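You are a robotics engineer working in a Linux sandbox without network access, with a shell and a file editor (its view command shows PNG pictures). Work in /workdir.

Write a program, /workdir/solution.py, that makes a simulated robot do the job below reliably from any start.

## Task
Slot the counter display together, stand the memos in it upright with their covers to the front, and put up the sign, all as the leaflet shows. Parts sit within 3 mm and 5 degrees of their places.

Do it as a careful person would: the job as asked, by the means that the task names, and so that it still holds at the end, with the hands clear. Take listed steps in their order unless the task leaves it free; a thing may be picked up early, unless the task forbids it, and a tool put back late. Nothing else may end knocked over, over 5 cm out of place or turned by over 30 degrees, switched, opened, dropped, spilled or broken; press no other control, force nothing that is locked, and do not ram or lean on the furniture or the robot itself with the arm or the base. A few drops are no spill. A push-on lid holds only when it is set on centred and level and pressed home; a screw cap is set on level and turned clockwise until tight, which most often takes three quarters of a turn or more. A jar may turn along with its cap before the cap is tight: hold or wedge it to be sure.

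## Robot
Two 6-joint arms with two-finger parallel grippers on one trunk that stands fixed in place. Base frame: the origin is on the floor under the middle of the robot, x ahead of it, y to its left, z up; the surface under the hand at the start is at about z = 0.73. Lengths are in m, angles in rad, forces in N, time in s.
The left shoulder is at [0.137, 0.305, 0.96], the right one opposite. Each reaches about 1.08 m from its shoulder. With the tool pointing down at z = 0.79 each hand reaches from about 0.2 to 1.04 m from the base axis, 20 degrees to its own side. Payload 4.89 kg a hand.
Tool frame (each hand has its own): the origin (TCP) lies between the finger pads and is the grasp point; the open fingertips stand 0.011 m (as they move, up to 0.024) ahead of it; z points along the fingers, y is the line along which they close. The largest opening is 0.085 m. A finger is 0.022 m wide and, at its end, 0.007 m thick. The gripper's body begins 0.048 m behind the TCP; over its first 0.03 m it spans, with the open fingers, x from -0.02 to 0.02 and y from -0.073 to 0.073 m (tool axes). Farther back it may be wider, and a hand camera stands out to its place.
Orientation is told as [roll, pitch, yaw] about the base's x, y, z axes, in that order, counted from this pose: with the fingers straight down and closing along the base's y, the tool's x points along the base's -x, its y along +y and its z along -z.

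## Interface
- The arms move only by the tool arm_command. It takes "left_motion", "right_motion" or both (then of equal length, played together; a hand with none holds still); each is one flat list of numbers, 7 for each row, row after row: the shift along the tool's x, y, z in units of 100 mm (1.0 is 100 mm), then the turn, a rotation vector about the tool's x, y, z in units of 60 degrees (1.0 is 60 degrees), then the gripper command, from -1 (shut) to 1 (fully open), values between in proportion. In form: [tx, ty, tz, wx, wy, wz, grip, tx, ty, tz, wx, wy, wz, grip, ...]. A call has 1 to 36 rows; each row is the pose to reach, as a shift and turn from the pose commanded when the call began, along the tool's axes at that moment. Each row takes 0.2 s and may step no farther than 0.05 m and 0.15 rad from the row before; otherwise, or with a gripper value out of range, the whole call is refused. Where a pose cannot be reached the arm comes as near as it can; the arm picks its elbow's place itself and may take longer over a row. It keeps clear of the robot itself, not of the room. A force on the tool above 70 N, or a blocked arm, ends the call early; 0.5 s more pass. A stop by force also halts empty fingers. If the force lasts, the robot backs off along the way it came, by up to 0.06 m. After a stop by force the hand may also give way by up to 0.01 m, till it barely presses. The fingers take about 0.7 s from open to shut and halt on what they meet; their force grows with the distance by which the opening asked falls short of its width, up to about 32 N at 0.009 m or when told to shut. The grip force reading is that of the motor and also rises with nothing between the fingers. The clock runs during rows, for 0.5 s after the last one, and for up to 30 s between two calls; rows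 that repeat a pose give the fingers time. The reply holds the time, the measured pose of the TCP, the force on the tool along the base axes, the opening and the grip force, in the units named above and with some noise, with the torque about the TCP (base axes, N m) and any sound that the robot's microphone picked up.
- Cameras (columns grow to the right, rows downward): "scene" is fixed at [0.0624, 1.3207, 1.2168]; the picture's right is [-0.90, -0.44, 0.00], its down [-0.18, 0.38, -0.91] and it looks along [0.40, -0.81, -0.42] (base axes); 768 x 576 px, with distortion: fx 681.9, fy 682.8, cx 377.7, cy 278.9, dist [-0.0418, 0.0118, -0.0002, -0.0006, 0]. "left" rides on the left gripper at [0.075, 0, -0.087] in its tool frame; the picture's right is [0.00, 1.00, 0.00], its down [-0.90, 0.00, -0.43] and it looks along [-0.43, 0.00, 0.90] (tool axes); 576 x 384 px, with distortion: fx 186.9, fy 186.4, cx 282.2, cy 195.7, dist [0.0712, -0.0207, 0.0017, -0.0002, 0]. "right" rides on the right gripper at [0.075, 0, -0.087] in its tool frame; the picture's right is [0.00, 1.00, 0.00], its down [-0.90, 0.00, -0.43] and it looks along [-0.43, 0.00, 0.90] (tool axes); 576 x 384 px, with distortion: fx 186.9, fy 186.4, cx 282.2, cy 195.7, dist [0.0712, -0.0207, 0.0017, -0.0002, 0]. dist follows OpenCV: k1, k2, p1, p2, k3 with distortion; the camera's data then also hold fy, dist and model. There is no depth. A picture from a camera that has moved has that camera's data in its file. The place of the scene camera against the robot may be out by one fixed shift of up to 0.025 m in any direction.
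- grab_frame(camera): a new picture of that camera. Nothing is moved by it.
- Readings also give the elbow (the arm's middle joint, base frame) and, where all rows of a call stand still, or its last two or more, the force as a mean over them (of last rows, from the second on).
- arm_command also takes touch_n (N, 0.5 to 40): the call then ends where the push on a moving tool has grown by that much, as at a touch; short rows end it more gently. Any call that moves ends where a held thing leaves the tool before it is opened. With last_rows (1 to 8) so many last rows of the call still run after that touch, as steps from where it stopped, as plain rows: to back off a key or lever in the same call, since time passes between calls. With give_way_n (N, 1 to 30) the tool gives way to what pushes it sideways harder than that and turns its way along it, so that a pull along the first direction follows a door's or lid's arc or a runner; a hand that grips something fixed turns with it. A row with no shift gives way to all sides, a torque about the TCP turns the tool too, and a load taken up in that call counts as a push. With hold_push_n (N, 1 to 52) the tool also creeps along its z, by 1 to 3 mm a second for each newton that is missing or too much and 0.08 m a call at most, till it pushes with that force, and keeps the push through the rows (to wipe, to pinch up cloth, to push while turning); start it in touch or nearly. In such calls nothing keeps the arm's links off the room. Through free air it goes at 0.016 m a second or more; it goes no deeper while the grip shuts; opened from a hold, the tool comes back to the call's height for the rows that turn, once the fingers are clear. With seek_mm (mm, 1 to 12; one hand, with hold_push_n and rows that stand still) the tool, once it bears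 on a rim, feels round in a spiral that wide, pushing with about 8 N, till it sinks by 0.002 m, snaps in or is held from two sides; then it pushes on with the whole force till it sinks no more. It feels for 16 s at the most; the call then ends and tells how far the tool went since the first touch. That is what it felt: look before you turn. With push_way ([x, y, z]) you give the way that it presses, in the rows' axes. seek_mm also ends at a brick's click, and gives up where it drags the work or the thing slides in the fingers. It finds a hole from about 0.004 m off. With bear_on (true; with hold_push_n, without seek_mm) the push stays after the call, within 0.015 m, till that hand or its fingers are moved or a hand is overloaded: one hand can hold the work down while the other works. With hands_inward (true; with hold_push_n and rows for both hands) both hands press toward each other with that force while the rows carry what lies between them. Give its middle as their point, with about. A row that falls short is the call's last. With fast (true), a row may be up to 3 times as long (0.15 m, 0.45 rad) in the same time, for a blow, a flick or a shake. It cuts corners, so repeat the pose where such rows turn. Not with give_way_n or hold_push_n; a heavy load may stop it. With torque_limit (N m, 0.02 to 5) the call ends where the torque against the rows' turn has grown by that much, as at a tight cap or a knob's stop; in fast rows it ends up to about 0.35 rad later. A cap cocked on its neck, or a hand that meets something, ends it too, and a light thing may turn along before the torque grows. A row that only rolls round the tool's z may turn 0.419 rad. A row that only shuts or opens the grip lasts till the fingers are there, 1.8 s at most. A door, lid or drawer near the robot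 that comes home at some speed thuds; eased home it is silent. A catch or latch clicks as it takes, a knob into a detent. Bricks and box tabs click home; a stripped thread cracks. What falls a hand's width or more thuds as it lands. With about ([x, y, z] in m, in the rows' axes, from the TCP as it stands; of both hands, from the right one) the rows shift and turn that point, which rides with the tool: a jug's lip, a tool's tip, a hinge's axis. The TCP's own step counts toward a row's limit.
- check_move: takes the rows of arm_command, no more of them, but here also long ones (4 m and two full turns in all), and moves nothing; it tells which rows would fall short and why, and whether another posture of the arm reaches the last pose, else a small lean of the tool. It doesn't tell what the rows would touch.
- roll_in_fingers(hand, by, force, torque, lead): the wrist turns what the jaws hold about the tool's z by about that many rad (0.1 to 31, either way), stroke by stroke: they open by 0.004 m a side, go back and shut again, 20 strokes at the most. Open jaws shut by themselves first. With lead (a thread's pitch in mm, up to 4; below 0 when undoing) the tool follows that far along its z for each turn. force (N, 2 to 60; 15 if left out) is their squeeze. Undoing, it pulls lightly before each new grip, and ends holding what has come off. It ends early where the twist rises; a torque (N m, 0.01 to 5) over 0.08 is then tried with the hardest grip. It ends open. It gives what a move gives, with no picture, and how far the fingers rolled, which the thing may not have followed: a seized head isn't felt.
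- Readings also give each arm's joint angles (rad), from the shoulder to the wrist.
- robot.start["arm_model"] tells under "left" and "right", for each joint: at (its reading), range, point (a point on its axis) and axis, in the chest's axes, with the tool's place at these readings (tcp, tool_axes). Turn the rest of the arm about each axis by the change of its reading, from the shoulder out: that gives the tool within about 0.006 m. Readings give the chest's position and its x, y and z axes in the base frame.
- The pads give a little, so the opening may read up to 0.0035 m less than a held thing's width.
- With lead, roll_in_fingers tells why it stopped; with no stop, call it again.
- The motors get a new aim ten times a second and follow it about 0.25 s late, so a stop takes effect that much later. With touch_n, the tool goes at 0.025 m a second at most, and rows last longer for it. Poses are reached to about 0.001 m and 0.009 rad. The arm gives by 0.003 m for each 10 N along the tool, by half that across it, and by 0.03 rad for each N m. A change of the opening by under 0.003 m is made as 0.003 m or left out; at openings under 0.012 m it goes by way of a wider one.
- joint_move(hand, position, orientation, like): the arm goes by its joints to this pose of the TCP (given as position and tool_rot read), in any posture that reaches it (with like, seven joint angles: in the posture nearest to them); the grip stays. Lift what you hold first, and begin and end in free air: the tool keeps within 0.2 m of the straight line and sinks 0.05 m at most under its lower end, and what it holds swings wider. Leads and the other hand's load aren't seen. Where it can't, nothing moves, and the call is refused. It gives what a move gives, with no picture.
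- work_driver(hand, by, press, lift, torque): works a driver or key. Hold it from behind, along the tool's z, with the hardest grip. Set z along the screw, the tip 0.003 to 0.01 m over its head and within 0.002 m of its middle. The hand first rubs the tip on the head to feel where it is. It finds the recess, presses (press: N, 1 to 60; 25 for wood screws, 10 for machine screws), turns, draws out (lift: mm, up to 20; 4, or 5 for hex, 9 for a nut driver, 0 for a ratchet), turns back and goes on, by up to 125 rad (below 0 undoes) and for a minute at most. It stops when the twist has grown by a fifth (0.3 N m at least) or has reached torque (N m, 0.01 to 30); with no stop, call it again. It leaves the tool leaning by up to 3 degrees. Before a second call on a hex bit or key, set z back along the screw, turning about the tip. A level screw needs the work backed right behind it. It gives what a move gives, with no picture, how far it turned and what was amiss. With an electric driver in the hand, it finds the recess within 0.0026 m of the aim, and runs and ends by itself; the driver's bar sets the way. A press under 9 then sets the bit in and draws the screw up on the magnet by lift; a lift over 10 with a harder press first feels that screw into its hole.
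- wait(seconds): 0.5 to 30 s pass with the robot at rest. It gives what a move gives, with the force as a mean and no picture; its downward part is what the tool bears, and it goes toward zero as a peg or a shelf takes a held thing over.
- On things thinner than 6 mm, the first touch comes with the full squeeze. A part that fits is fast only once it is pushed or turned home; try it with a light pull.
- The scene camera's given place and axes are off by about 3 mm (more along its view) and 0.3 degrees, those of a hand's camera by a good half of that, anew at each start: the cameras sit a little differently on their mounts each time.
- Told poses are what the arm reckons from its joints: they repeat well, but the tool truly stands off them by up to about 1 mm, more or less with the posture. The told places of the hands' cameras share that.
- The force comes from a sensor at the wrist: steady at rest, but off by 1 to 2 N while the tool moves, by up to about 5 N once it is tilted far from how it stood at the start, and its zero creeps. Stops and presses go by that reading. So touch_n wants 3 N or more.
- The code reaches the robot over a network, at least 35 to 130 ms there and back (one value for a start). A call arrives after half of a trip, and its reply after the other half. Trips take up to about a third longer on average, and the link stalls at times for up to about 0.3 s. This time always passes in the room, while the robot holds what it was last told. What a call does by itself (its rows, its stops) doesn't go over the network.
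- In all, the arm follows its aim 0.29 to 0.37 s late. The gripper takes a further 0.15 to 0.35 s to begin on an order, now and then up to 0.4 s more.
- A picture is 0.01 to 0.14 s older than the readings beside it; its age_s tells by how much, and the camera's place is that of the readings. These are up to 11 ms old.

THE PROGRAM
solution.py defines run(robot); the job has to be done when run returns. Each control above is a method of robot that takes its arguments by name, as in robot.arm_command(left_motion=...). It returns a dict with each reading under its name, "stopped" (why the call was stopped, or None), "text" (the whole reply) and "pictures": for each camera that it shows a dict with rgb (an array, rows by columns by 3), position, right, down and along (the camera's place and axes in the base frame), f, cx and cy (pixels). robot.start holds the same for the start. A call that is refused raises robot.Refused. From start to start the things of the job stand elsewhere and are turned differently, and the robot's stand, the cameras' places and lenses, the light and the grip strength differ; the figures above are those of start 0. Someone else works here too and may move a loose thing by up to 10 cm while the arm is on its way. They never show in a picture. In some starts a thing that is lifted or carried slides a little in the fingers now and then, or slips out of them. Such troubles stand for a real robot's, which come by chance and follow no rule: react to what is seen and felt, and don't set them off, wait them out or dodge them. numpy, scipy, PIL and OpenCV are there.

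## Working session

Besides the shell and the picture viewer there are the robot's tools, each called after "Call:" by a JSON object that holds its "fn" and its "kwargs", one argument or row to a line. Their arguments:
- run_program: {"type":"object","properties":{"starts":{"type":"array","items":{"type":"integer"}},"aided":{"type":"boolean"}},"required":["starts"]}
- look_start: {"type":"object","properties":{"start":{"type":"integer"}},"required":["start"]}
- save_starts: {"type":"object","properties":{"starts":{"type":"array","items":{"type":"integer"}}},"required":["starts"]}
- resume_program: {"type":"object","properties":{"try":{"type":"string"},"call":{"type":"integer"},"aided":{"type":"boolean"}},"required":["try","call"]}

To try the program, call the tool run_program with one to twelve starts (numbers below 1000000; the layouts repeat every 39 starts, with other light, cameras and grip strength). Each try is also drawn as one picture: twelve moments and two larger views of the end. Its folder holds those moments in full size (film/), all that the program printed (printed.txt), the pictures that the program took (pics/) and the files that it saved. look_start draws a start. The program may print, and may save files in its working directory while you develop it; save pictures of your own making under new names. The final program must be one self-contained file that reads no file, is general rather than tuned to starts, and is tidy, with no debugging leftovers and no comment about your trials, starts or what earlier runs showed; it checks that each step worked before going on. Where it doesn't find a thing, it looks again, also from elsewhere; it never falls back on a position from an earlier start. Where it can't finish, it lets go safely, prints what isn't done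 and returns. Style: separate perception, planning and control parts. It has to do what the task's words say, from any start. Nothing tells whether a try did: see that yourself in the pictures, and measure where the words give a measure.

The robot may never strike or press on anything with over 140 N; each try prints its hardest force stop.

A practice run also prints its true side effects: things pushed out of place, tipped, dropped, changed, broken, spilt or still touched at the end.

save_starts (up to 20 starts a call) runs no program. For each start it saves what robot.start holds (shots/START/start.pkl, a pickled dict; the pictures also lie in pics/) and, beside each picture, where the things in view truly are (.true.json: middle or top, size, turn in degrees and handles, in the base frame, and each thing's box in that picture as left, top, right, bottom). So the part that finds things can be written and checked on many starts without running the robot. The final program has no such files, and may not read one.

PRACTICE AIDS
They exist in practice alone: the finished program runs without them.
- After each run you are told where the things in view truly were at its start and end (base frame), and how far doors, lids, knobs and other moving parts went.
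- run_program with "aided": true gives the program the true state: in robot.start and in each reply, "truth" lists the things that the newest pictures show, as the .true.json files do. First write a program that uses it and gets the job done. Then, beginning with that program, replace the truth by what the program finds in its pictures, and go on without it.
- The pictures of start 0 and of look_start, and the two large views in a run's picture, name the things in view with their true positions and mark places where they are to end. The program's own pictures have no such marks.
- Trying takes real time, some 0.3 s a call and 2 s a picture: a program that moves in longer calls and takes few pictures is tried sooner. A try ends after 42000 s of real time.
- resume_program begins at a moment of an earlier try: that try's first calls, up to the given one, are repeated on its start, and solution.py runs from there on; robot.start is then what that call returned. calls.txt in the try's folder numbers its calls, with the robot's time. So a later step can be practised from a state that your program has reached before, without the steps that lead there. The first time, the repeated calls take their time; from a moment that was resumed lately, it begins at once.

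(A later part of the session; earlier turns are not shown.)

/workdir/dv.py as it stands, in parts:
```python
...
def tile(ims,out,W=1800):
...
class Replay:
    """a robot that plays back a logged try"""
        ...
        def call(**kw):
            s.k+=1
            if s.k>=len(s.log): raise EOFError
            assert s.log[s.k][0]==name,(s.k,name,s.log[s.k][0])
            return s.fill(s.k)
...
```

```bash
cd /workdir && cat > nn.sh <<'E'
#!/bin/sh
# nn.sh folder from to : compact notes between two call numbers
awk -v a=$2 -v b=$3 '{n=substr($1,2)+0} n>=a && n<=b' runs/$1/notes.txt | grep -v -E "\] (${4:-track|settle|place|memo|stands|lean|held|stopped})" | sed 's/stopped in row.*tool/touch/; s/  */ /g; s/\[ /[/g' | cut -c1-${5:-150}
E
chmod +x nn.sh; cat > show.py <<'E'
"""show.py folder call... : tile the pictures taken at these calls (nearest at or after)"""
from dv import *
rp=Replay('runs/'+sys.argv[1]); ims=[]
for a in sys.argv[2:]:
    k=int(a.rstrip('sh')); k=next(i for i in sorted(rp.index) if i>=k and (a[-1]!='s' or 'scene' in rp.index[i]) and (a[-1]!='h' or 'scene' not in rp.index[i]))
    im=cv2.imread(rp.index[k]); cv2.putText(im,str(k),(5,20),0,.7,(0,0,255),2); ims.append(im)
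tile(ims,'v/a.jpg',W=1540 if len(ims)>1 else 768)
E
python3 show.py 012_start127 55s 168s; ./nn.sh 012_start127 286 720 'track|settle|place|memo|stands|lean|held|stopped|locate|gripped|lifted'
```

```text
[286] entered (-1, 0) False [-2.38 0.52 29.49 -0.04 -0.2 0. ] [0.2 0.4 3.4]
[287] lowered True [-3.27 0.65 17.38 -0.16 0.14 0. ] [0.1 0.5 -0.1]
[289] TROUBLE rail 2 the part does not go in
[300] entered (0, 0) False [0.04 0.35 28.61 -0.16 0.38 -0.17] [0.2 0.2 -0.6]
[301] lowered True [-0.35 0.24 16.01 -0.16 0.38 -0.11] [-0.3 -0.4 0.3]
[306] entered (1, 0) False [2.06 0.2 29.32 0.01 -0.02 -0.11] [0.2 -0.1 4.4]
[307] lowered True [1.55 0.23 2.83 0.01 -0.54 -0.23] [0.8 1.6 -3. ]
[312] pressed -30 True -0.07 [-0.1 0.8 1.5]
[315] sits rail 0.79 [0.19 0.35 -0.07 0.88 -0.08 0.06]
[315] == rail 3 left [0. 0. 47.85 0. 180. 0. ]
[335] entered (0, 0) False [0.05 -0.26 27.48 0.07 0.02 -0.14] [0.4 0.8 1.3]
[336] lowered False [-0.14 -0.17 11.08 0.18 0.25 -0.03] [2.9 -0.3 2.4]
[341] pressed -30 True -0.21 [-0.1 -0.8 2.3]
[344] sits rail 0.79 [0.34 -0.08 -0.22 -0.05 -0.04 0.04]
[344] == orange memo of row 1 left [0. 0. 128.96 0. 180. 0. ]
[363] entered (0, 0) False [-0.29 0.49 61.34 0.03 0.2 0.15] [-0.2 1.1 0. ]
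[364] lowered True [-0.93 0. -0.06 0.03 0.2 0.15] [0.4 0.1 0.7]
[368] sits memo 0.96 [-0.34 -0.44 0.18 0.07 -0.07 0.09]
[368] == teal memo of row 1 left [0. 0. 128.96 0. 180. 0. ]
[390] entered (0, 0) False [0.25 -0.54 61.94 -0.27 0.12 0.13] [0. 0.8 0.8]
[391] lowered True [0.25 0.44 0.34 0.24 0.06 0.14] [-0.2 0.7 1.5]
[395] sits memo 0.90 [0.3 0.66 0.38 0.28 -0.05 0.18]
[395] == purple memo of row 1 left [0. 0. 128.96 0. 180. 0. ]
[415] entered (0, 0) False [0.39 -0.62 61.93 -0.34 -0.15 -0.21] [-0.8 0.8 1.2]
[416] lowered True [-0.01 -1.36 49.33 -0.45 -0.26 -0.38] [-0.4 0.4 -0.5]
[422] entered (0, 1) False [0.19 1.3 61.83 -0.16 -0.21 0.03] [0.2 0.3 -0.3]
[423] lowered True [-0.23 -0.82 47.95 -1.02 -0.38 -0.4 ] [-2.2 1.1 1.5]
[431] entered (0, -1) False [0.01 -1.56 62.03 -0.05 -0.03 -0.37] [-0.6 -0.2 -0.1]
[432] lowered True [0.32 -2.75 44.03 -0.45 -0.15 -0.67] [-1. 1.2 0.4]
[439] entered (-1, 0) False [-2.13 0.93 61.85 0.47 0.37 -0.07] [-0.2 0.4 -0.7]
[440] lowered True [-1.56 -2.46 43.84 -0.45 0.31 -0.21] [-2.3 1.9 1.6]
[442] TROUBLE purple memo of row 1 the part does not go in
[453] entered (0, 0) False [-0.95 0.55 62.01 -0.04 0.02 0.26] [-0.7 0.3 0.9]
[454] lowered True [-0.6 -2.24 44.03 -0.84 0.01 0.69] [-2.2 0.6 0.5]
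[461] entered (1, 0) False [1.37 0.35 62.1 0.13 0.25 -0.09] [0.2 0.7 -0.4]
[462] lowered True [2.62 1.81 -1.78 0.13 -0.15 -0.09] [-0.3 0.2 -0.9]
[466] sits memo 0.92 [-0.18 1.4 -0.3 0.16 0.05 0.48]
[466] == orange memo of row 2 left [0. 0. 128.96 0. 180. 0. ]
[484] entered (0, 0) False [-0.54 -0.04 62.25 0.1 0.21 0.3 ] [-1.3 -0.7 -0.4]
[485] lowered True [-0.52 0.32 -0.05 0.1 0.21 0.3 ] [-0.6 -0.1 0.5]
[489] sits memo 0.91 [0.31 0.59 0.31 0.71 -0.04 0.32]
[489] == teal memo of row 2 left [0. 0. 128.96 0. 180. 0. ]
[510] entered (0, 0) False [0.52 -0.32 61.72 0.03 -0.33 -0.18] [-0.2 -0.3 -0.3]
[511] lowered True [0.04 -0.33 0.52 0.03 -0.22 -0.18] [-1.2 0.1 1.4]
[515] sits memo 0.92 [0.38 0.31 0.19 1.01 -0.02 -0.13]
[515] == purple memo of row 2 left [0. 0. 128.96 0. 180. 0. ]
[534] entered (0, 0) False [0.05 -0.77 62.21 0.05 0.28 -0.11] [0. 0.5 0.1]
[535] lowered True [-0.42 -0.34 0.11 0.05 0.28 -0.11] [-0.9 0.9 1. ]
[539] sits memo 0.89 [-0.15 1.61 0.05 1.78 -0.07 0.18]
[539] == orange memo of row 3 left [0. 0. 128.96 0. 180. 0. ]
[558] entered (0, 0) False [-0.06 0.03 31.54 -0.1 0.09 0.12] [0.1 1. 0. ]
[559] lowered True [-0.04 0.25 0.84 -0.1 -0.03 0.12] [-1.1 0.3 1.3]
[563] sits memo 0.87 [-0.13 0.45 -0.02 0.85 0.01 0.32]
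[563] == teal memo of row 3 left [0. 0. 128.96 0. 180. 0. ]
[583] entered (0, 0) False [0.33 -0.47 32.21 0.01 0. -0.1 ] [-0.6 0.3 1.4]
[584] lowered True [0.01 -0.16 0.8 0.01 0.12 -0.1 ] [-0.8 -0.3 1. ]
[588] sits memo 0.85 [0.22 -0.2 0.12 0.11 -0.02 0.1 ]
[588] == purple memo of row 3 left [0. 0. 128.96 0. 180. 0. ]
[609] entered (0, 0) True [-1.36 -0.13 32.78 -0.02 0.47 0.37] [-0.9 -0.4 -0.3]
[610] lowered True [-1.48 -0.16 32.69 -0.02 0.58 0.37] [-0.6 -0.2 -0.4]
[617] entered (0, 1) False [-0.52 1.08 33.06 0.1 0.18 -0.21] [0.6 -0.3 3. ]
[618] lowered True [-0.62 1.25 33.06 0.1 0.18 -0.1 ] [0. 0.8 0.8]
[625] entered (0, -1) False [-1.05 -0.94 33.25 0.21 0.01 0.41] [-0.8 0.5 2.9]
[626] lowered True [-0.91 -0.87 33.06 0.21 0.18 0.41] [-0.3 0.6 0.7]
[631] entered (-1, 0) True [-1.31 0.22 33.34 0.1 -0.22 -0.04] [-1.3 0. 0. ]
[632] lowered True [-1.35 0.08 33.05 -0.01 0.07 -0.08] [-1.1 -1.3 0.7]
[634] TROUBLE purple memo of row 3 the part does not go in
[644] entered (0, 0) False [-0.33 -0.24 30.9 -0.01 -0.18 0.02] [-0.9 0.1 0. ]
[645] lowered True [0.93 -0.18 15.39 -0.01 -0.58 0.02] [-1.8 -2.8 -1.5]
[650] entered (1, 0) False [0.51 -0.75 32.74 -0.12 0.39 0.05] [-1. -1.6 1.7]
[651] lowered True [1.7 -0.07 5.21 -0.12 -0.12 -0.07] [-2.3 -1.8 -1.1]
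[656] entered (-1, 1) False [-1.9 2.07 32.33 0.38 0.39 0.05] [-0.8 -0.4 0.7]
[657] lowered True [-0.91 2.21 19.31 0.38 -0.01 0.05] [-1.9 -1.6 -1.3]
[664] entered (-1, -1) False [-1.48 -2.44 32.7 -0.06 -0.12 0.03] [-1.2 -1.2 0.9]
[665] lowered True [0.26 -2.08 18.19 -0.01 -0.52 -0.1 ] [-1.6 -2. -1.3]
[667] TROUBLE purple memo of row 3 the part does not go in
[677] entered (0, 0) True [0.22 0.56 34.2 -0.06 0.09 -0.01] [-1.3 -0.3 0.7]
[678] lowered False [-0.3 0.27 -6.1 -0.06 0.09 -0.01] [-1.3 -0.6 0.4]
[682] sits memo 0.61 [-0.44 0.05 -0.54 0.57 -0.13 0.2 ]
[682] == sign left [0. 0. 125.96 0. 180. 0. ]
[701] entered (0, 0) False [-0.09 0.26 21.19 0.33 -0.14 0.16] [-1.1 0.5 -0.3]
[702] lowered False [0.17 0.63 -5.41 0.33 -0.14 0.16] [-0.9 1.3 0. ]
[706] lost base 0.44 1764
[706] sits sign 0.39 [-0.82 -1.08 -0.03 0.63 -0.54 -0.52]
[711] lost base 0.38 3373
[711] sits upright 0.23 [0.26 0.09 0.09 -0.18 0.04 0.04]
[711] sits upright 0.23 [0.26 -0.09 -0.06 -0.18 0.05 0.28]
[711] sits upright 0.17 [0.66 0.31 0.19 -0.7 0.18 0.21]
[711] sits upright 0.33 [-0.14 0.36 0. -0.41 -0.05 -0.02]
[711] sits name rail 0.66 [-0.54 0.52 0.48 -0.38 -0.09 0.14]
[711] sits rail 0.25 [-0.18 0.47 0.1 -0.83 -0.05 0.07]
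[711] sits rail 0.36 [-0.77 0.55 0.22 -1.01 0.01 -0.03]
[711] sits rail 0.61 [0.06 0. -0.03 0.56 0.08 0.04]
[711] sits memo 0.45 [0.73 1. 0.1 0.64 -0.05 0.18]
[711] sits memo 0.42 [-0.22 1.49 -0.16 -0.41 0.04 0.02]
[711] sits memo 0.29 [3.38 3.05 0.13 1.16 0.18 0.22]
[711] sits memo 0.47 [1.85 0.28 0.13 0.09 0.13 -0.9 ]
[711] sits memo 0.53 [-0.46 -0.15 0.15 0.41 -0.04 0.04]
[711] sits memo 0.43 [-1.94 0.02 -0.4 0.11 -0.13 -0.6 ]
[711] sits memo 0.40 [0.39 0.21 0.86 0.38 -0. -1.22]
[711] sits memo 0.32 [1.19 0.27 5.19 0.97 -0.06 -0.01]
[711] sits memo 0.34 [-1.05 -1.7 -6.96 -0.93 -0.15 2.58]
[711] sits sign 0.17 [3.77 -1.98 17.59 2.03 2.68 4.35]
[712] real 1758.47 cpu 74.03
```

View /workdir/v/a.jpg

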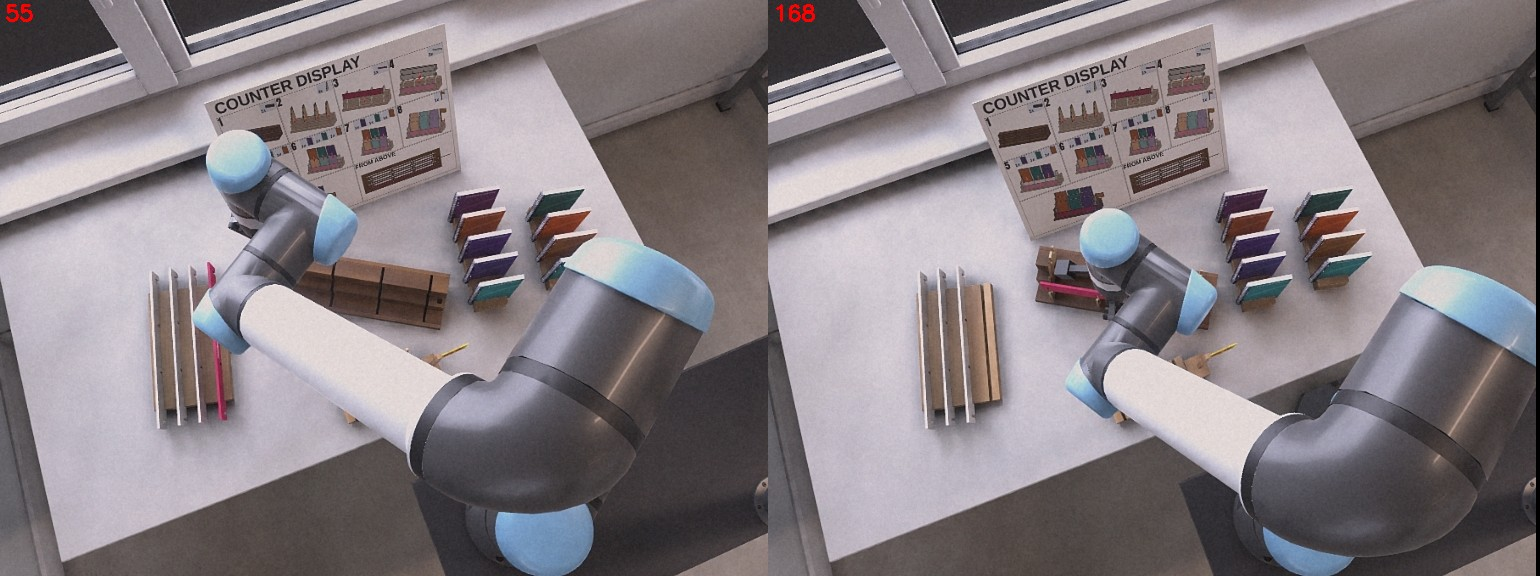

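```bash
cd /workdir && ls && wc -l src/* && cat build.sh
```

```text
__pycache__
build.sh
cam.py
dv.py
harness.py
leaf0.pkl
leaf1.pkl
lib0.py
lib1.py
map.py
meas.py
nn.sh
o1.txt
o2.txt
pics
runs
sheet.py
shots
show.py
solution.py
src
src_v1
start0
t1.pkl
t1.py
t2.py
t3.py
t4.py
t5.py
t6.py
t7.py
t8.py
tr.py
v
x_base.py
x_scan.py
  247 src/a_geometry.py
  221 src/b_kit.py
  239 src/c_vision.py
   82 src/d_survey.py
  176 src/e_scene.py
  342 src/f_planning.py
  139 src/g_control.py
  372 src/h_job.py
   85 src/kin.py
 1903 total
#!/bin/sh
# dev build (with notes and log); "final" strips the note lines and the harness
cd /workdir
if [ "$1" = final ]; then cat src/[a-z]_*.py | grep -v '^ *note(' > solution.py; else cat src/[a-z]_*.py harness.py > solution.py; fi
python3 -m py_compile solution.py && wc -l solution.py
```

```bash
cd /workdir && cat src/a_geometry.py src/b_kit.py
```

```text
"""Slot the counter display together, stand the memos in it and put up the sign.

The file has five parts: geometry, the kit, perception, planning and control.
Lengths are in metres, except in the kit's drawings, which are in millimetres.
"""
import itertools
from collections import namedtuple
from functools import cached_property, lru_cache

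import cv2
import numpy as np
from scipy.spatial.transform import Rotation

# ======================================================================================
# Geometry
# ======================================================================================

MM = 0.001
DEG = np.pi / 180
UP = np.array([0.0, 0.0, 1.0])
FINGERS_DOWN = np.diag([-1.0, 1.0, -1.0])
inv = np.linalg.inv
norm = np.linalg.norm


def unit(v):
    v = np.asarray(v, float)
    return v / np.maximum(norm(v, axis=-1, keepdims=True), 1e-12)


def wrap(angle):
    return (angle + np.pi) % (2 * np.pi) - np.pi


def pose(place=(0, 0, 0), turn=(0, 0, 0)):
    """A 4 x 4 pose from a place and a rotation vector or matrix."""
    turn = np.asarray(turn, float)
    T = np.eye(4)
    T[:3, :3] = turn if turn.ndim == 2 else Rotation.from_rotvec(turn).as_matrix()
    T[:3, 3] = place
    return T


def standing(x, y, z, yaw=0.0):
    return pose((x, y, z), (0, 0, yaw))


def twist(T):
    """The shift and the rotation vector of a pose, as six numbers."""
    return np.r_[T[:3, 3], Rotation.from_matrix(T[:3, :3]).as_rotvec()]


def untwist(six):
    return pose(six[:3], six[3:])


def spread(x=0.0, y=0.0, z=0.0, roll=0.0, pitch=0.0, yaw=0.0):
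    """How far a pose may be off, along and about its own axes, in millimetres and degrees."""
    return np.array([x * MM, y * MM, z * MM, roll * DEG, pitch * DEG, yaw * DEG])


def shifted(T, by):
    return pose(by) @ T


def carry(T, points):
    return np.asarray(points) @ T[:3, :3].T + T[:3, 3]


def heading(T):
    return np.arctan2(T[1, 0], T[0, 0])


def line(start, end, step, turn_step=0.14):
    """Poses along the straight way from start (left out) to end."""
    shift = end[:3, 3] - start[:3, 3]
    turn = twist(inv(start) @ end)[3:]
    count = int(max(1, np.ceil(norm(shift) / step - 1e-6), np.ceil(norm(turn) / turn_step)))
    return [shifted(start @ pose(turn=turn * k / count), shift * k / count) for k in range(1, count + 1)]


class Boxes:
    """A set of oriented boxes: what hides things from a camera and what a hand must avoid."""

    def __init__(self, frames=(), halves=()):
        self.frames = np.array(frames, float).reshape(-1, 4, 4)
        self.halves = np.array(halves, float).reshape(-1, 3)

    @staticmethod
    def drawn(*spans):
        """Boxes given as (x0, x1, y0, y1, z0, z1) in millimetres."""
        spans = np.array(spans, float).reshape(-1, 3, 2) * MM
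        return Boxes([pose(s.mean(1)) for s in spans], abs(spans[..., 1] - spans[..., 0]) / 2)

    @staticmethod
    def bars(starts, ends, across, halves):
        """Boxes that run from point to point, with the given half widths."""
        along = unit(ends - starts)
        side = unit(np.cross(along, across))
        frames = np.zeros(along.shape[:-1] + (4, 4))
        frames[..., :3, :] = np.stack([np.cross(side, along), side, along, (starts + ends) / 2], -1)
        frames[..., 3, 3] = 1
        length = norm(ends - starts, axis=-1)[..., None] / 2
        return Boxes(frames, np.concatenate([np.broadcast_to(halves, length.shape[:-1] + (2,)), length], -1))

    @staticmethod
    def join(sets):
        sets = [Boxes()] + list(sets)
        return Boxes(np.concatenate([s.frames for s in sets]), np.concatenate([s.halves for s in sets]))

    def at(self, T):
        """These boxes at a pose, or at each of several poses."""
        frames = np.asarray(T).reshape(-1, 1, 4, 4) @ self.frames
        return Boxes(frames, np.tile(self.halves, (len(frames), 1)))

    def grown(self, by):
        return Boxes(self.frames, np.maximum(self.halves + by, 1e-5))

    def corners(self):
        signs = np.array(list(itertools.product((-1, 1), repeat=3)))
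        local = signs * self.halves[:, None]
        return (local @ self.frames[:, :3, :3].transpose(0, 2, 1) + self.frames[:, None, :3, 3]).reshape(-1, 3)

    def gaps(self, other, enough=0.05):
        """Each box's least distance to other boxes (below zero where they overlap), up to enough."""
        span, other_span = ((abs(b.frames[:, :3, :3]) @ b.halves[..., None])[..., 0] for b in (self, other))
        near = np.ones((len(span), len(other_span)), bool)
        for k in range(3):
            near &= abs(other.frames[:, k, 3] - self.frames[:, k, 3, None]) < span[:, k, None] + other_span[:, k] + enough
        i, j = np.nonzero(near)
        a, b = self.frames[i, :3, :3].transpose(0, 2, 1), other.frames[j, :3, :3].transpose(0, 2, 1)
        crossed = np.cross(a[:, :, None], b[:, None]).reshape(-1, 9, 3)
        crossed = np.where(norm(crossed, axis=-1, keepdims=True) > 1e-3, unit(crossed), a[:, :1])
        axes = np.concatenate([a, b, crossed], 1)
        reach = (abs(axes @ a.transpose(0, 2, 1)) @ self.halves[i, :, None]
                 + abs(axes @ b.transpose(0, 2, 1)) @ other.halves[j, :, None])
        apart = other.frames[j, :3, 3:] - self.frames[i, :3, 3:]
        least = np.full(len(span), float(enough))
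        np.minimum.at(least, i, (abs(axes @ apart) - reach).max(1)[:, 0])
        return least

    def gap(self, other, enough=0.05):
        return self.gaps(other, enough).min(initial=enough)

    def gaps_at(self, poses, other, enough=0.05):
        """The gap to other boxes with these boxes at each of several poses."""
        return self.at(poses).gaps(other, enough).reshape(-1, len(self.frames)).min(1, initial=enough)

    def hide(self, eye, points):
        """Which points are hidden from the eye by one of the boxes."""
        hidden = np.zeros(len(points), bool)
        rays = points - eye
        length = norm(rays, axis=1)
        for T, half in zip(self.frames, self.halves):
            middle = T[:3, 3] - eye
            ahead = rays @ middle / length
            near = np.nonzero((middle @ middle - ahead ** 2 < half @ half) & ~hidden)[0]
            if len(near):
                origin, way = -middle @ T[:3, :3], rays[near] @ T[:3, :3] + 1e-12
                a, b = (-half - origin) / way, (half - origin) / way
                enter, leave = np.minimum(a, b).max(1), np.maximum(a, b).min(1)
                hidden[near] = (enter < leave) & (enter < 1) & (leave > 0)
        return hidden


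class Arm:
    """Closed-form kinematics of one arm, in the posture that it has at the start."""

    JOINTS = [0, 1, 3, 4, 5, 6]
    LINK_HALVES = np.array([0.062, 0.06, 0.045, 0.045, 0.045, 0.042])

    def __init__(self, model, chest):
        point = np.array(model["point"])[self.JOINTS] + chest
        axis = unit(np.array(model["axis"])[self.JOINTS])
        tool = pose(np.array(model["tcp"]) + chest, np.array(model["tool_axes"]).T)
        side, along = axis[1], tool[:3, 2]
        self.limits = np.array(model["range"])[self.JOINTS]
        self.foot = point[0]
        self.hand = (tool[:3, 3] - point[4]) @ along
        wrist = tool[:3, 3] - self.hand * along
        self.upper, self.fore, self.link = (
            norm(np.cross(v, side)) for v in (point[2] - point[1], point[3] - point[2], wrist - point[3]))
        self.offset = (wrist - self.foot) @ side
        ways = [UP, side, side, side, np.cross(along, side), along]
        self.signs = np.sign([a @ w for a, w in zip(axis, ways)])
        self.zero = np.array(model["at"])[self.JOINTS] - self.signs * self._angles(tool)

    def _angles(self, T):
        along = T[..., :3, 2]
        wrist = T[..., :3, 3] - self.hand * along - self.foot
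        with np.errstate(invalid="ignore"):
            swing = (np.arctan2(wrist[..., 1], wrist[..., 0])
                     - np.arcsin(self.offset / norm(wrist[..., :2], axis=-1)))
            ahead = np.stack([np.cos(swing), np.sin(swing), 0 * swing], -1)
            side = np.cross(UP, ahead)
            link = unit(np.cross(along, side))
            end = wrist - self.link * link
            r, h = (end * ahead).sum(-1), end[..., 2]
            elbow = np.arccos((r * r + h * h - self.upper ** 2 - self.fore ** 2) / (2 * self.upper * self.fore))
        shoulder = np.arctan2(r, h) - np.arctan2(self.fore * np.sin(elbow), self.upper + self.fore * np.cos(elbow))
        pitch = np.arctan2((link * ahead).sum(-1), link[..., 2]) - shoulder - elbow
        lean = np.arctan2((along * side).sum(-1), (along * np.cross(side, link)).sum(-1))
        x = T[..., :3, 0]
        roll = np.arctan2(-(x * np.cross(along, link)).sum(-1), -(x * link).sum(-1))
        return np.stack([swing, shoulder, elbow, pitch, lean, roll], -1)

    def joints(self, T):
        """The joint angles for tool poses; not a number where out of reach."""
        middle = self.limits.mean(1)
        return middle + wrap(self.zero + self.signs * self._angles(np.asarray(T)) - middle)

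    def lean(self, q):
        """How far the tool leans out of the arm's plane. The wrist is singular at a right angle."""
        return q[..., 4] - self.zero[4]

    def _chain(self, q):
        swing, shoulder, elbow, pitch, lean, roll = np.moveaxis((q - self.zero) * self.signs, -1, 0)[..., None]
        ahead = np.concatenate([np.cos(swing), np.sin(swing), 0 * swing], -1)
        side = np.cross(UP, ahead)
        upper, fore, link = (np.sin(a) * ahead + np.cos(a) * UP
                             for a in (shoulder, shoulder + elbow, shoulder + elbow + pitch))
        along = np.cos(lean) * np.cross(side, link) + np.sin(lean) * side
        x = -np.cos(roll) * link - np.sin(roll) * np.cross(along, link)
        bend = self.foot + self.upper * upper
        end = bend + self.fore * fore
        across = self.offset * side
        wrist = end + across + self.link * link
        return (self.foot + across, bend + across, bend, end, end + across, wrist), x, along

    def tool(self, q):
        """The tool poses for joint angles."""
        chain, x, along = self._chain(q)
        T = np.zeros(q.shape[:-1] + (4, 4))
        T[..., :3, :] = np.stack([x, np.cross(along, x), along, chain[-1] + self.hand * along], -1)
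        T[..., 3, 3] = 1
        return T

    def links(self, q):
        """The arm's links as boxes, for one posture or several."""
        chain, _, along = self._chain(q)
        points = np.stack(chain + (chain[-1] + 0.1 * along,), -2)
        starts, ends = points[..., :-1, :], points[..., 1:, :]
        beyond = unit(ends - starts) * self.LINK_HALVES[:, None]
        return Boxes.bars(starts - beyond, ends + beyond * [[1], [1], [1], [1], [1], [0]],
                          np.array([0.01, 0.02, 1.0]), np.c_[self.LINK_HALVES, self.LINK_HALVES])


# ======================================================================================
# The kit: shapes of its parts, and their places as the leaflet shows them.
# A part's frame: x along its face, y through it from front to back, z up from its foot.
# ======================================================================================

TABLE_Z = 0.73
X, Y, Z = np.eye(3)


class Shape:
    """Solid boxes, sampled edges (each with the normals of its two faces) and coloured marks."""

    def __init__(self, name, *spans):
        self.name = name
        self.boxes = Boxes.drawn(*spans)
        self.edges = np.zeros((0, 4, 3))
        self.marks = []

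    def edge(self, a, b, face, other_face, spacing=4.0):
        a, b = np.array(a, float), np.array(b, float)
        count = int(round(norm(b - a) / spacing))
        rows = [[(a + (b - a) * (k + 0.5) / count) * MM, unit(b - a), face, other_face] for k in range(count)]
        self.edges = np.concatenate([self.edges, np.reshape(rows, (-1, 4, 3))])
        return self

    def prism(self, outline, low, high, axis=1, spacing=4.0):
        """The edges of an anticlockwise outline that is drawn out along one axis."""
        def point(uv, w):
            return np.insert(np.array(uv, float), axis, w)

        ends = list(zip(outline, outline[1:] + outline[:1]))
        rims = [unit(point((b[1] - a[1], a[0] - b[0]), 0)) for a, b in ends]
        for k, (a, b) in enumerate(ends):
            for w, sign in ((low, -1), (high, 1)):
                self.edge(point(a, w), point(b, w), rims[k], point((0, 0), sign), spacing)
            if rims[k] @ rims[k - 1] < 0.8:
                self.edge(point(a, low), point(a, high), rims[k], rims[k - 1], spacing)
        return self

    def block(self, x0, x1, y0, y1, z0, z1, spacing=4.0):
        return self.prism([(x0, z0), (x1, z0), (x1, z1), (x0, z1)], y0, y1, spacing=spacing)

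    def mark(self, look, xs, ys, z, weight=1.0):
        """Points with this look from wherever they are seen (or seldom, with a weight below 0).

        A look is a colour, or "edge": one along x, or with a weight below 0 one along y.
        """
        self.marks.append((look, np.array(list(itertools.product(xs, ys, [z])), float) * MM, weight))
        return self


SLOTS_X = (-132, -44, 44, 132)
RAILS_YZ = ((-28.5, 12), (-9.5, 42), (9.5, 72), (28.5, 72))
POCKETS_X = (-88, 0, 88)
POCKETS_YZ = ((-19, 12), (0, 42), (19, 72))
SIGN_XYZ = (154, 0, 12)
TOP_STEP_Y = 25.8
COLUMNS = ("orange", "teal", "purple")


def base_shape():
    end, side, low, high, slot, wall, hole = 164, 44.3, -11.7, 7.3, 2.3, 36.8, 4.3
    shape = Shape("base", (-end, end, -side, side, 0, 12), (-end, end, low, side, 0, 42),
                  (-end, end, high, side, 0, 72))
    shape.prism([(-side, 0), (side, 0), (side, 72), (high, 72), (high, 42), (low, 42), (low, 12), (-side, 12)],
                -end, end, axis=0, spacing=6)
    stairs = [(-wall, 12), (low, 12), (low, 42), (high, 42), (high, 72), (wall, 72)]
    for x in SLOTS_X:
        for (a, b), face in zip(zip(stairs, stairs[1:]), itertools.cycle((Z, -Y))):
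            for sign in (-1, 1):
                shape.edge((x + sign * slot, *a), (x + sign * slot, *b), face, face, 2.5)
        for y, z in (stairs[0], stairs[-1]):
            shape.edge((x - 1, y, z), (x + 1, y, z), Z, Z, 1)
    x, y = SIGN_XYZ[:2]
    for sign in (-1, 1):
        shape.edge((x + sign * hole, y - 3, 42), (x + sign * hole, y + 3, 42), Z, Z, 1.5)
        shape.edge((x - 3, y + sign * hole, 42), (x + 3, y + sign * hole, 42), Z, Z, 1.5)
    along = range(-156, 157, 24)
    shape.mark("walnut", along, (14, 37), 72).mark("walnut", along, (-37, 0, 37), 12)
    shape.mark("walnut", along, (52,), 72, -0.4).mark("walnut", along, (-52,), 12, -0.4)
    shape.mark("walnut", (-172, 172), (14, 37), 72, -0.3).mark("walnut", (-172, 172), (-37, -14), 12, -0.3)
    return shape.mark("edge", along, (side,), 72, 0.6).mark("edge", along, (-side,), 12, 0.4)


def upright_shape():
    shape = Shape("upright", (-36.5, -26, -2, 2, 0, 28), (-36.5, -31, -2, 2, 0, 46), (-26, -7, -2, 2, 0, 58),
                  (-20, -12, -2, 2, 0, 70), (-7, 36.5, -2, 2, 0, 88), (2, 36.5, -2, 2, 0, 106))
    shape.mark("birch", (-20, 0, 15, 30), (0,), 40).mark("birch", (5, 20, 32), (0,), 84)
    shape.mark("birch", (-46, 46), (0,), 40, -0.5).mark("edge", (8, 20, 32), (0,), 106, 0.6)
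    return shape.prism([
        (-35.5, 0), (35.5, 0), (36.5, 1), (36.5, 104.3), (35, 106), (32.3, 106), (30.8, 104.3), (30.8, 88),
        (26.2, 88), (26.2, 104.3), (24.7, 106), (13.3, 106), (11.8, 104.3), (11.8, 88), (7.2, 88), (7.2, 103),
        (5.5, 105.7), (-6, 80), (-7.2, 74), (-7.2, 58), (-11.8, 58), (-11.8, 73), (-13.5, 75.7), (-25, 50),
        (-26.2, 44), (-26.2, 28), (-30.8, 28), (-30.8, 44.3), (-32.3, 46), (-35, 46), (-36.5, 44.3), (-36.5, 1),
    ], -2, 2, spacing=3)


def rail_shape(name, colour):
    outline = [(-144, 40), (-144, 1.5), (-142.5, 0)]
    for x in SLOTS_X:
        outline += [(x - 3.8, 0), (x - 2.3, 1.5), (x - 2.3, 20), (x + 2.3, 20), (x + 2.3, 1.5), (x + 3.8, 0)]
    shape = Shape(name, (-144, 144, -2, 2, 0, 40))
    shape.prism(outline + [(142.5, 0), (144, 1.5), (144, 40)], -2, 2, spacing=4.5)
    for sign in (-1, 1):
        shape.edge((sign * 144, -1, 40), (sign * 144, 1, 40), Z, sign * X, 0.7)
    along = range(-135, 136, 30)
    shape.mark("edge", along, (0,), 40).mark(colour, along, (0,), 24, 3.0 if colour == "crimson" else 0.3)
    return shape.mark("crimson", (-155, 155), (0,), 24, -0.5)


def memo_shape():
    shape = Shape("memo", (-40.5, 40.5, -4, 4, 0, 127))
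    shape.block(-35.5, 40.5, -4, 4, 0, 127)
    shape.mark("cover", (-25, 0, 30), (0,), 84).mark("cover", (-50, 50), (0,), 106, -0.4)
    shape.mark("edge", (-30, -10, 10, 33), (0,), 127).mark("plain", (-25, 0, 30), (0,), 127, 0.4)
    return shape.edge((40.5, -2.5, 127), (40.5, 2.5, 127), Z, X, 1)


def sign_shape():
    shape = Shape("sign", (-4, 4, -4, 4, 0, 122), (4, 54, -1, 1, 84, 120))
    shape.block(-4, 4, -4, 4, 0, 122, 3)
    return shape.block(4, 54, -1, 1, 84, 120, 3).mark("yellow", (15, 30, 45), (0,), 104)


def leaflet_shape():
    """An A3 sheet that leans back by 30 degrees on its stand."""
    slope, face = np.array([0, 0.5, 0.866]), np.array([0, -0.866, 0.5])
    shape = Shape("leaflet", (-210, 210, 10, 190, 0, 6))
    sheet = Boxes.bars(np.zeros((1, 3)), 300 * MM * slope[None], X, np.array([210, 2]) * MM).at(pose(-3 * MM * face))
    shape.boxes = Boxes.join([shape.boxes, sheet])
    corners = [-210 * X, 210 * X, 210 * X + 297 * slope, -210 * X + 297 * slope]
    for a, b in zip(corners, corners[1:] + corners[:1]):
        shape.edge(a, b, face, face, 8)
    panels = (-165, -135, -65, -35, 35, 65, 135, 165)
    for xs, up, weight in ((panels, 218, 1), (panels, 135, 1), ((-130, -100, -75, 20, 90, 160), 48, 1),
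                           ((-200, -185, -25, -5, 200), 48, -0.7), ((-203, -100, 0, 97, 203), 135, -0.7)):
        shape.mark("dark", xs, (up * slope[1],), up * slope[2], weight)
    return shape.mark("edge", range(-200, 201, 40), (297 * slope[1],), 297 * slope[2])


def rack_shape(name, *spans):
    shape = Shape(name, *spans)
    for span in spans:
        x0, x1, y0, y1, _, top = span
        shape.block(*span, spacing=6).mark("wood", (x0 + 8, 0, x1 - 8), (y0 + 8, y1 - 8), top, 0.5)
    return shape


BASE, UPRIGHT, MEMO, SIGN, LEAFLET = base_shape(), upright_shape(), memo_shape(), sign_shape(), leaflet_shape()
NAME_RAIL, RAIL = rail_shape("name rail", "crimson"), rail_shape("rail", "plain")
UPRIGHT_RACK = rack_shape("upright rack", (-31, 31, -76.4, 76.4, 0, 22.6), (-20, 20, -112, -76.4, 0, 30))
RAIL_RACK = rack_shape("rail rack", (-108.5, 108.5, -70, 70, 0, 17))
LONG_RACK = rack_shape("long memo rack", (-29.4, 29.4, -102, 102, 0, 30))
SHORT_RACK = rack_shape("short memo rack", (-29.4, 29.4, -81, 81, 0, 30))

RACK_PLAY = {UPRIGHT: spread(0.8, 0.4, 0.1, 1.2, 0.1, 0.3), SIGN: spread(0.7, 0.7, 0.3, 2.5, 2.5, 4),
             NAME_RAIL: spread(1, 0.4, 0.1, 2, 0.03, 0.2), RAIL: spread(1, 0.4, 0.1, 2, 0.03, 0.2),
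             MEMO: spread(1, 0.6, 0.1, 1.2, 0.1, 0.5)}
RACK_SEATS = {
    UPRIGHT_RACK: [(UPRIGHT, standing(0, y * MM, 6 * MM)) for y in (60, 20, -20, -60)]
    + [(SIGN, standing(0, -96.5 * MM, 8.5 * MM, -90 * DEG))],
    RAIL_RACK: [(NAME_RAIL if y < -50 else RAIL, standing(0, y * MM, 6 * MM)) for y in (-54, -18, 18, 54)],
    LONG_RACK: [(MEMO, standing(0, y * MM, 6 * MM)) for y in (-84, -42, 0, 42, 84)],
    SHORT_RACK: [(MEMO, standing(0, y * MM, 6 * MM)) for y in (-63, -21, 21, 63)],
}


WIDEST = 0.085
CAMERA_PLACE = np.array([0.075, 0, -0.087])


def finger_tip(opening):
    """How far the fingertips stand ahead of the TCP, in millimetres."""
    return 24 - 57 + np.sqrt(57 ** 2 - (opening / MM / 2 - 6.2) ** 2)


def gripper_boxes(opening, with_camera=True):
    """The gripper in the tool frame."""
    w, tip = opening / MM / 2, finger_tip(opening)
    spans = [(-20, 20, -25, 25, -75, -48), (-30, 30, -43, 43, -95, -68), (-39, 39, -39, 39, -145, -88),
             (-57, -28, -18, 18, -120, -78)]
    if with_camera:
        spans += [(30, 101, -16, 16, -132, -96), (78, 96, -16, 16, -96, -82)]
    starts, ends, halves = [], [], []
    for s in (-1, 1):
        spans += [(-11, 11, s * w, s * (w + 6.5), tip - 37.5, tip),
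                  (-7.5, 7.5, s * w, s * (w + 13.3), tip - 45, tip - 6)]
        inner, outer = (0, s * (w + 7), tip - 44), (0, s * (w + 24), tip - 50)
        starts += [inner, outer, inner]
        ends += [(0, s * 13, -77), (0, s * (58 + w / 4), -72 - w / 2.5), outer]
        halves += [(19.5, 7), (14, 7.5), (8, 6)]
    starts, ends = np.array(starts) * MM, np.array(ends) * MM
    beyond = unit(ends - starts) * 6 * MM
    return Boxes.join([Boxes.drawn(*spans), Boxes.bars(starts - beyond, ends + beyond, X, np.array(halves) * MM)])


class Body:
    """A thing in the room: its shape, its pose on whatever carries it, and its play about its seat there."""

    def __init__(self, shape, local, parent=None, play=None):
        self.shape, self.local, self.parent = shape, local, parent
        self.seat, self.play = local, play
        self.colour = None

    @property
    def pose(self):
        return self.local if self.parent is None else self.parent.pose @ self.local

    @property
    def boxes(self):
        return self.shape.boxes.at(self.pose)

    def lineage(self):
        return [self] + (self.parent.lineage() if self.parent else [])

    def hand_to(self, parent, play, seat=None):
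        """Change what carries this body, leaving it where it is."""
        self.local = self.pose if parent is None else inv(parent.pose) @ self.pose
        self.parent, self.play, self.seat = parent, play, self.local if seat is None else seat
```

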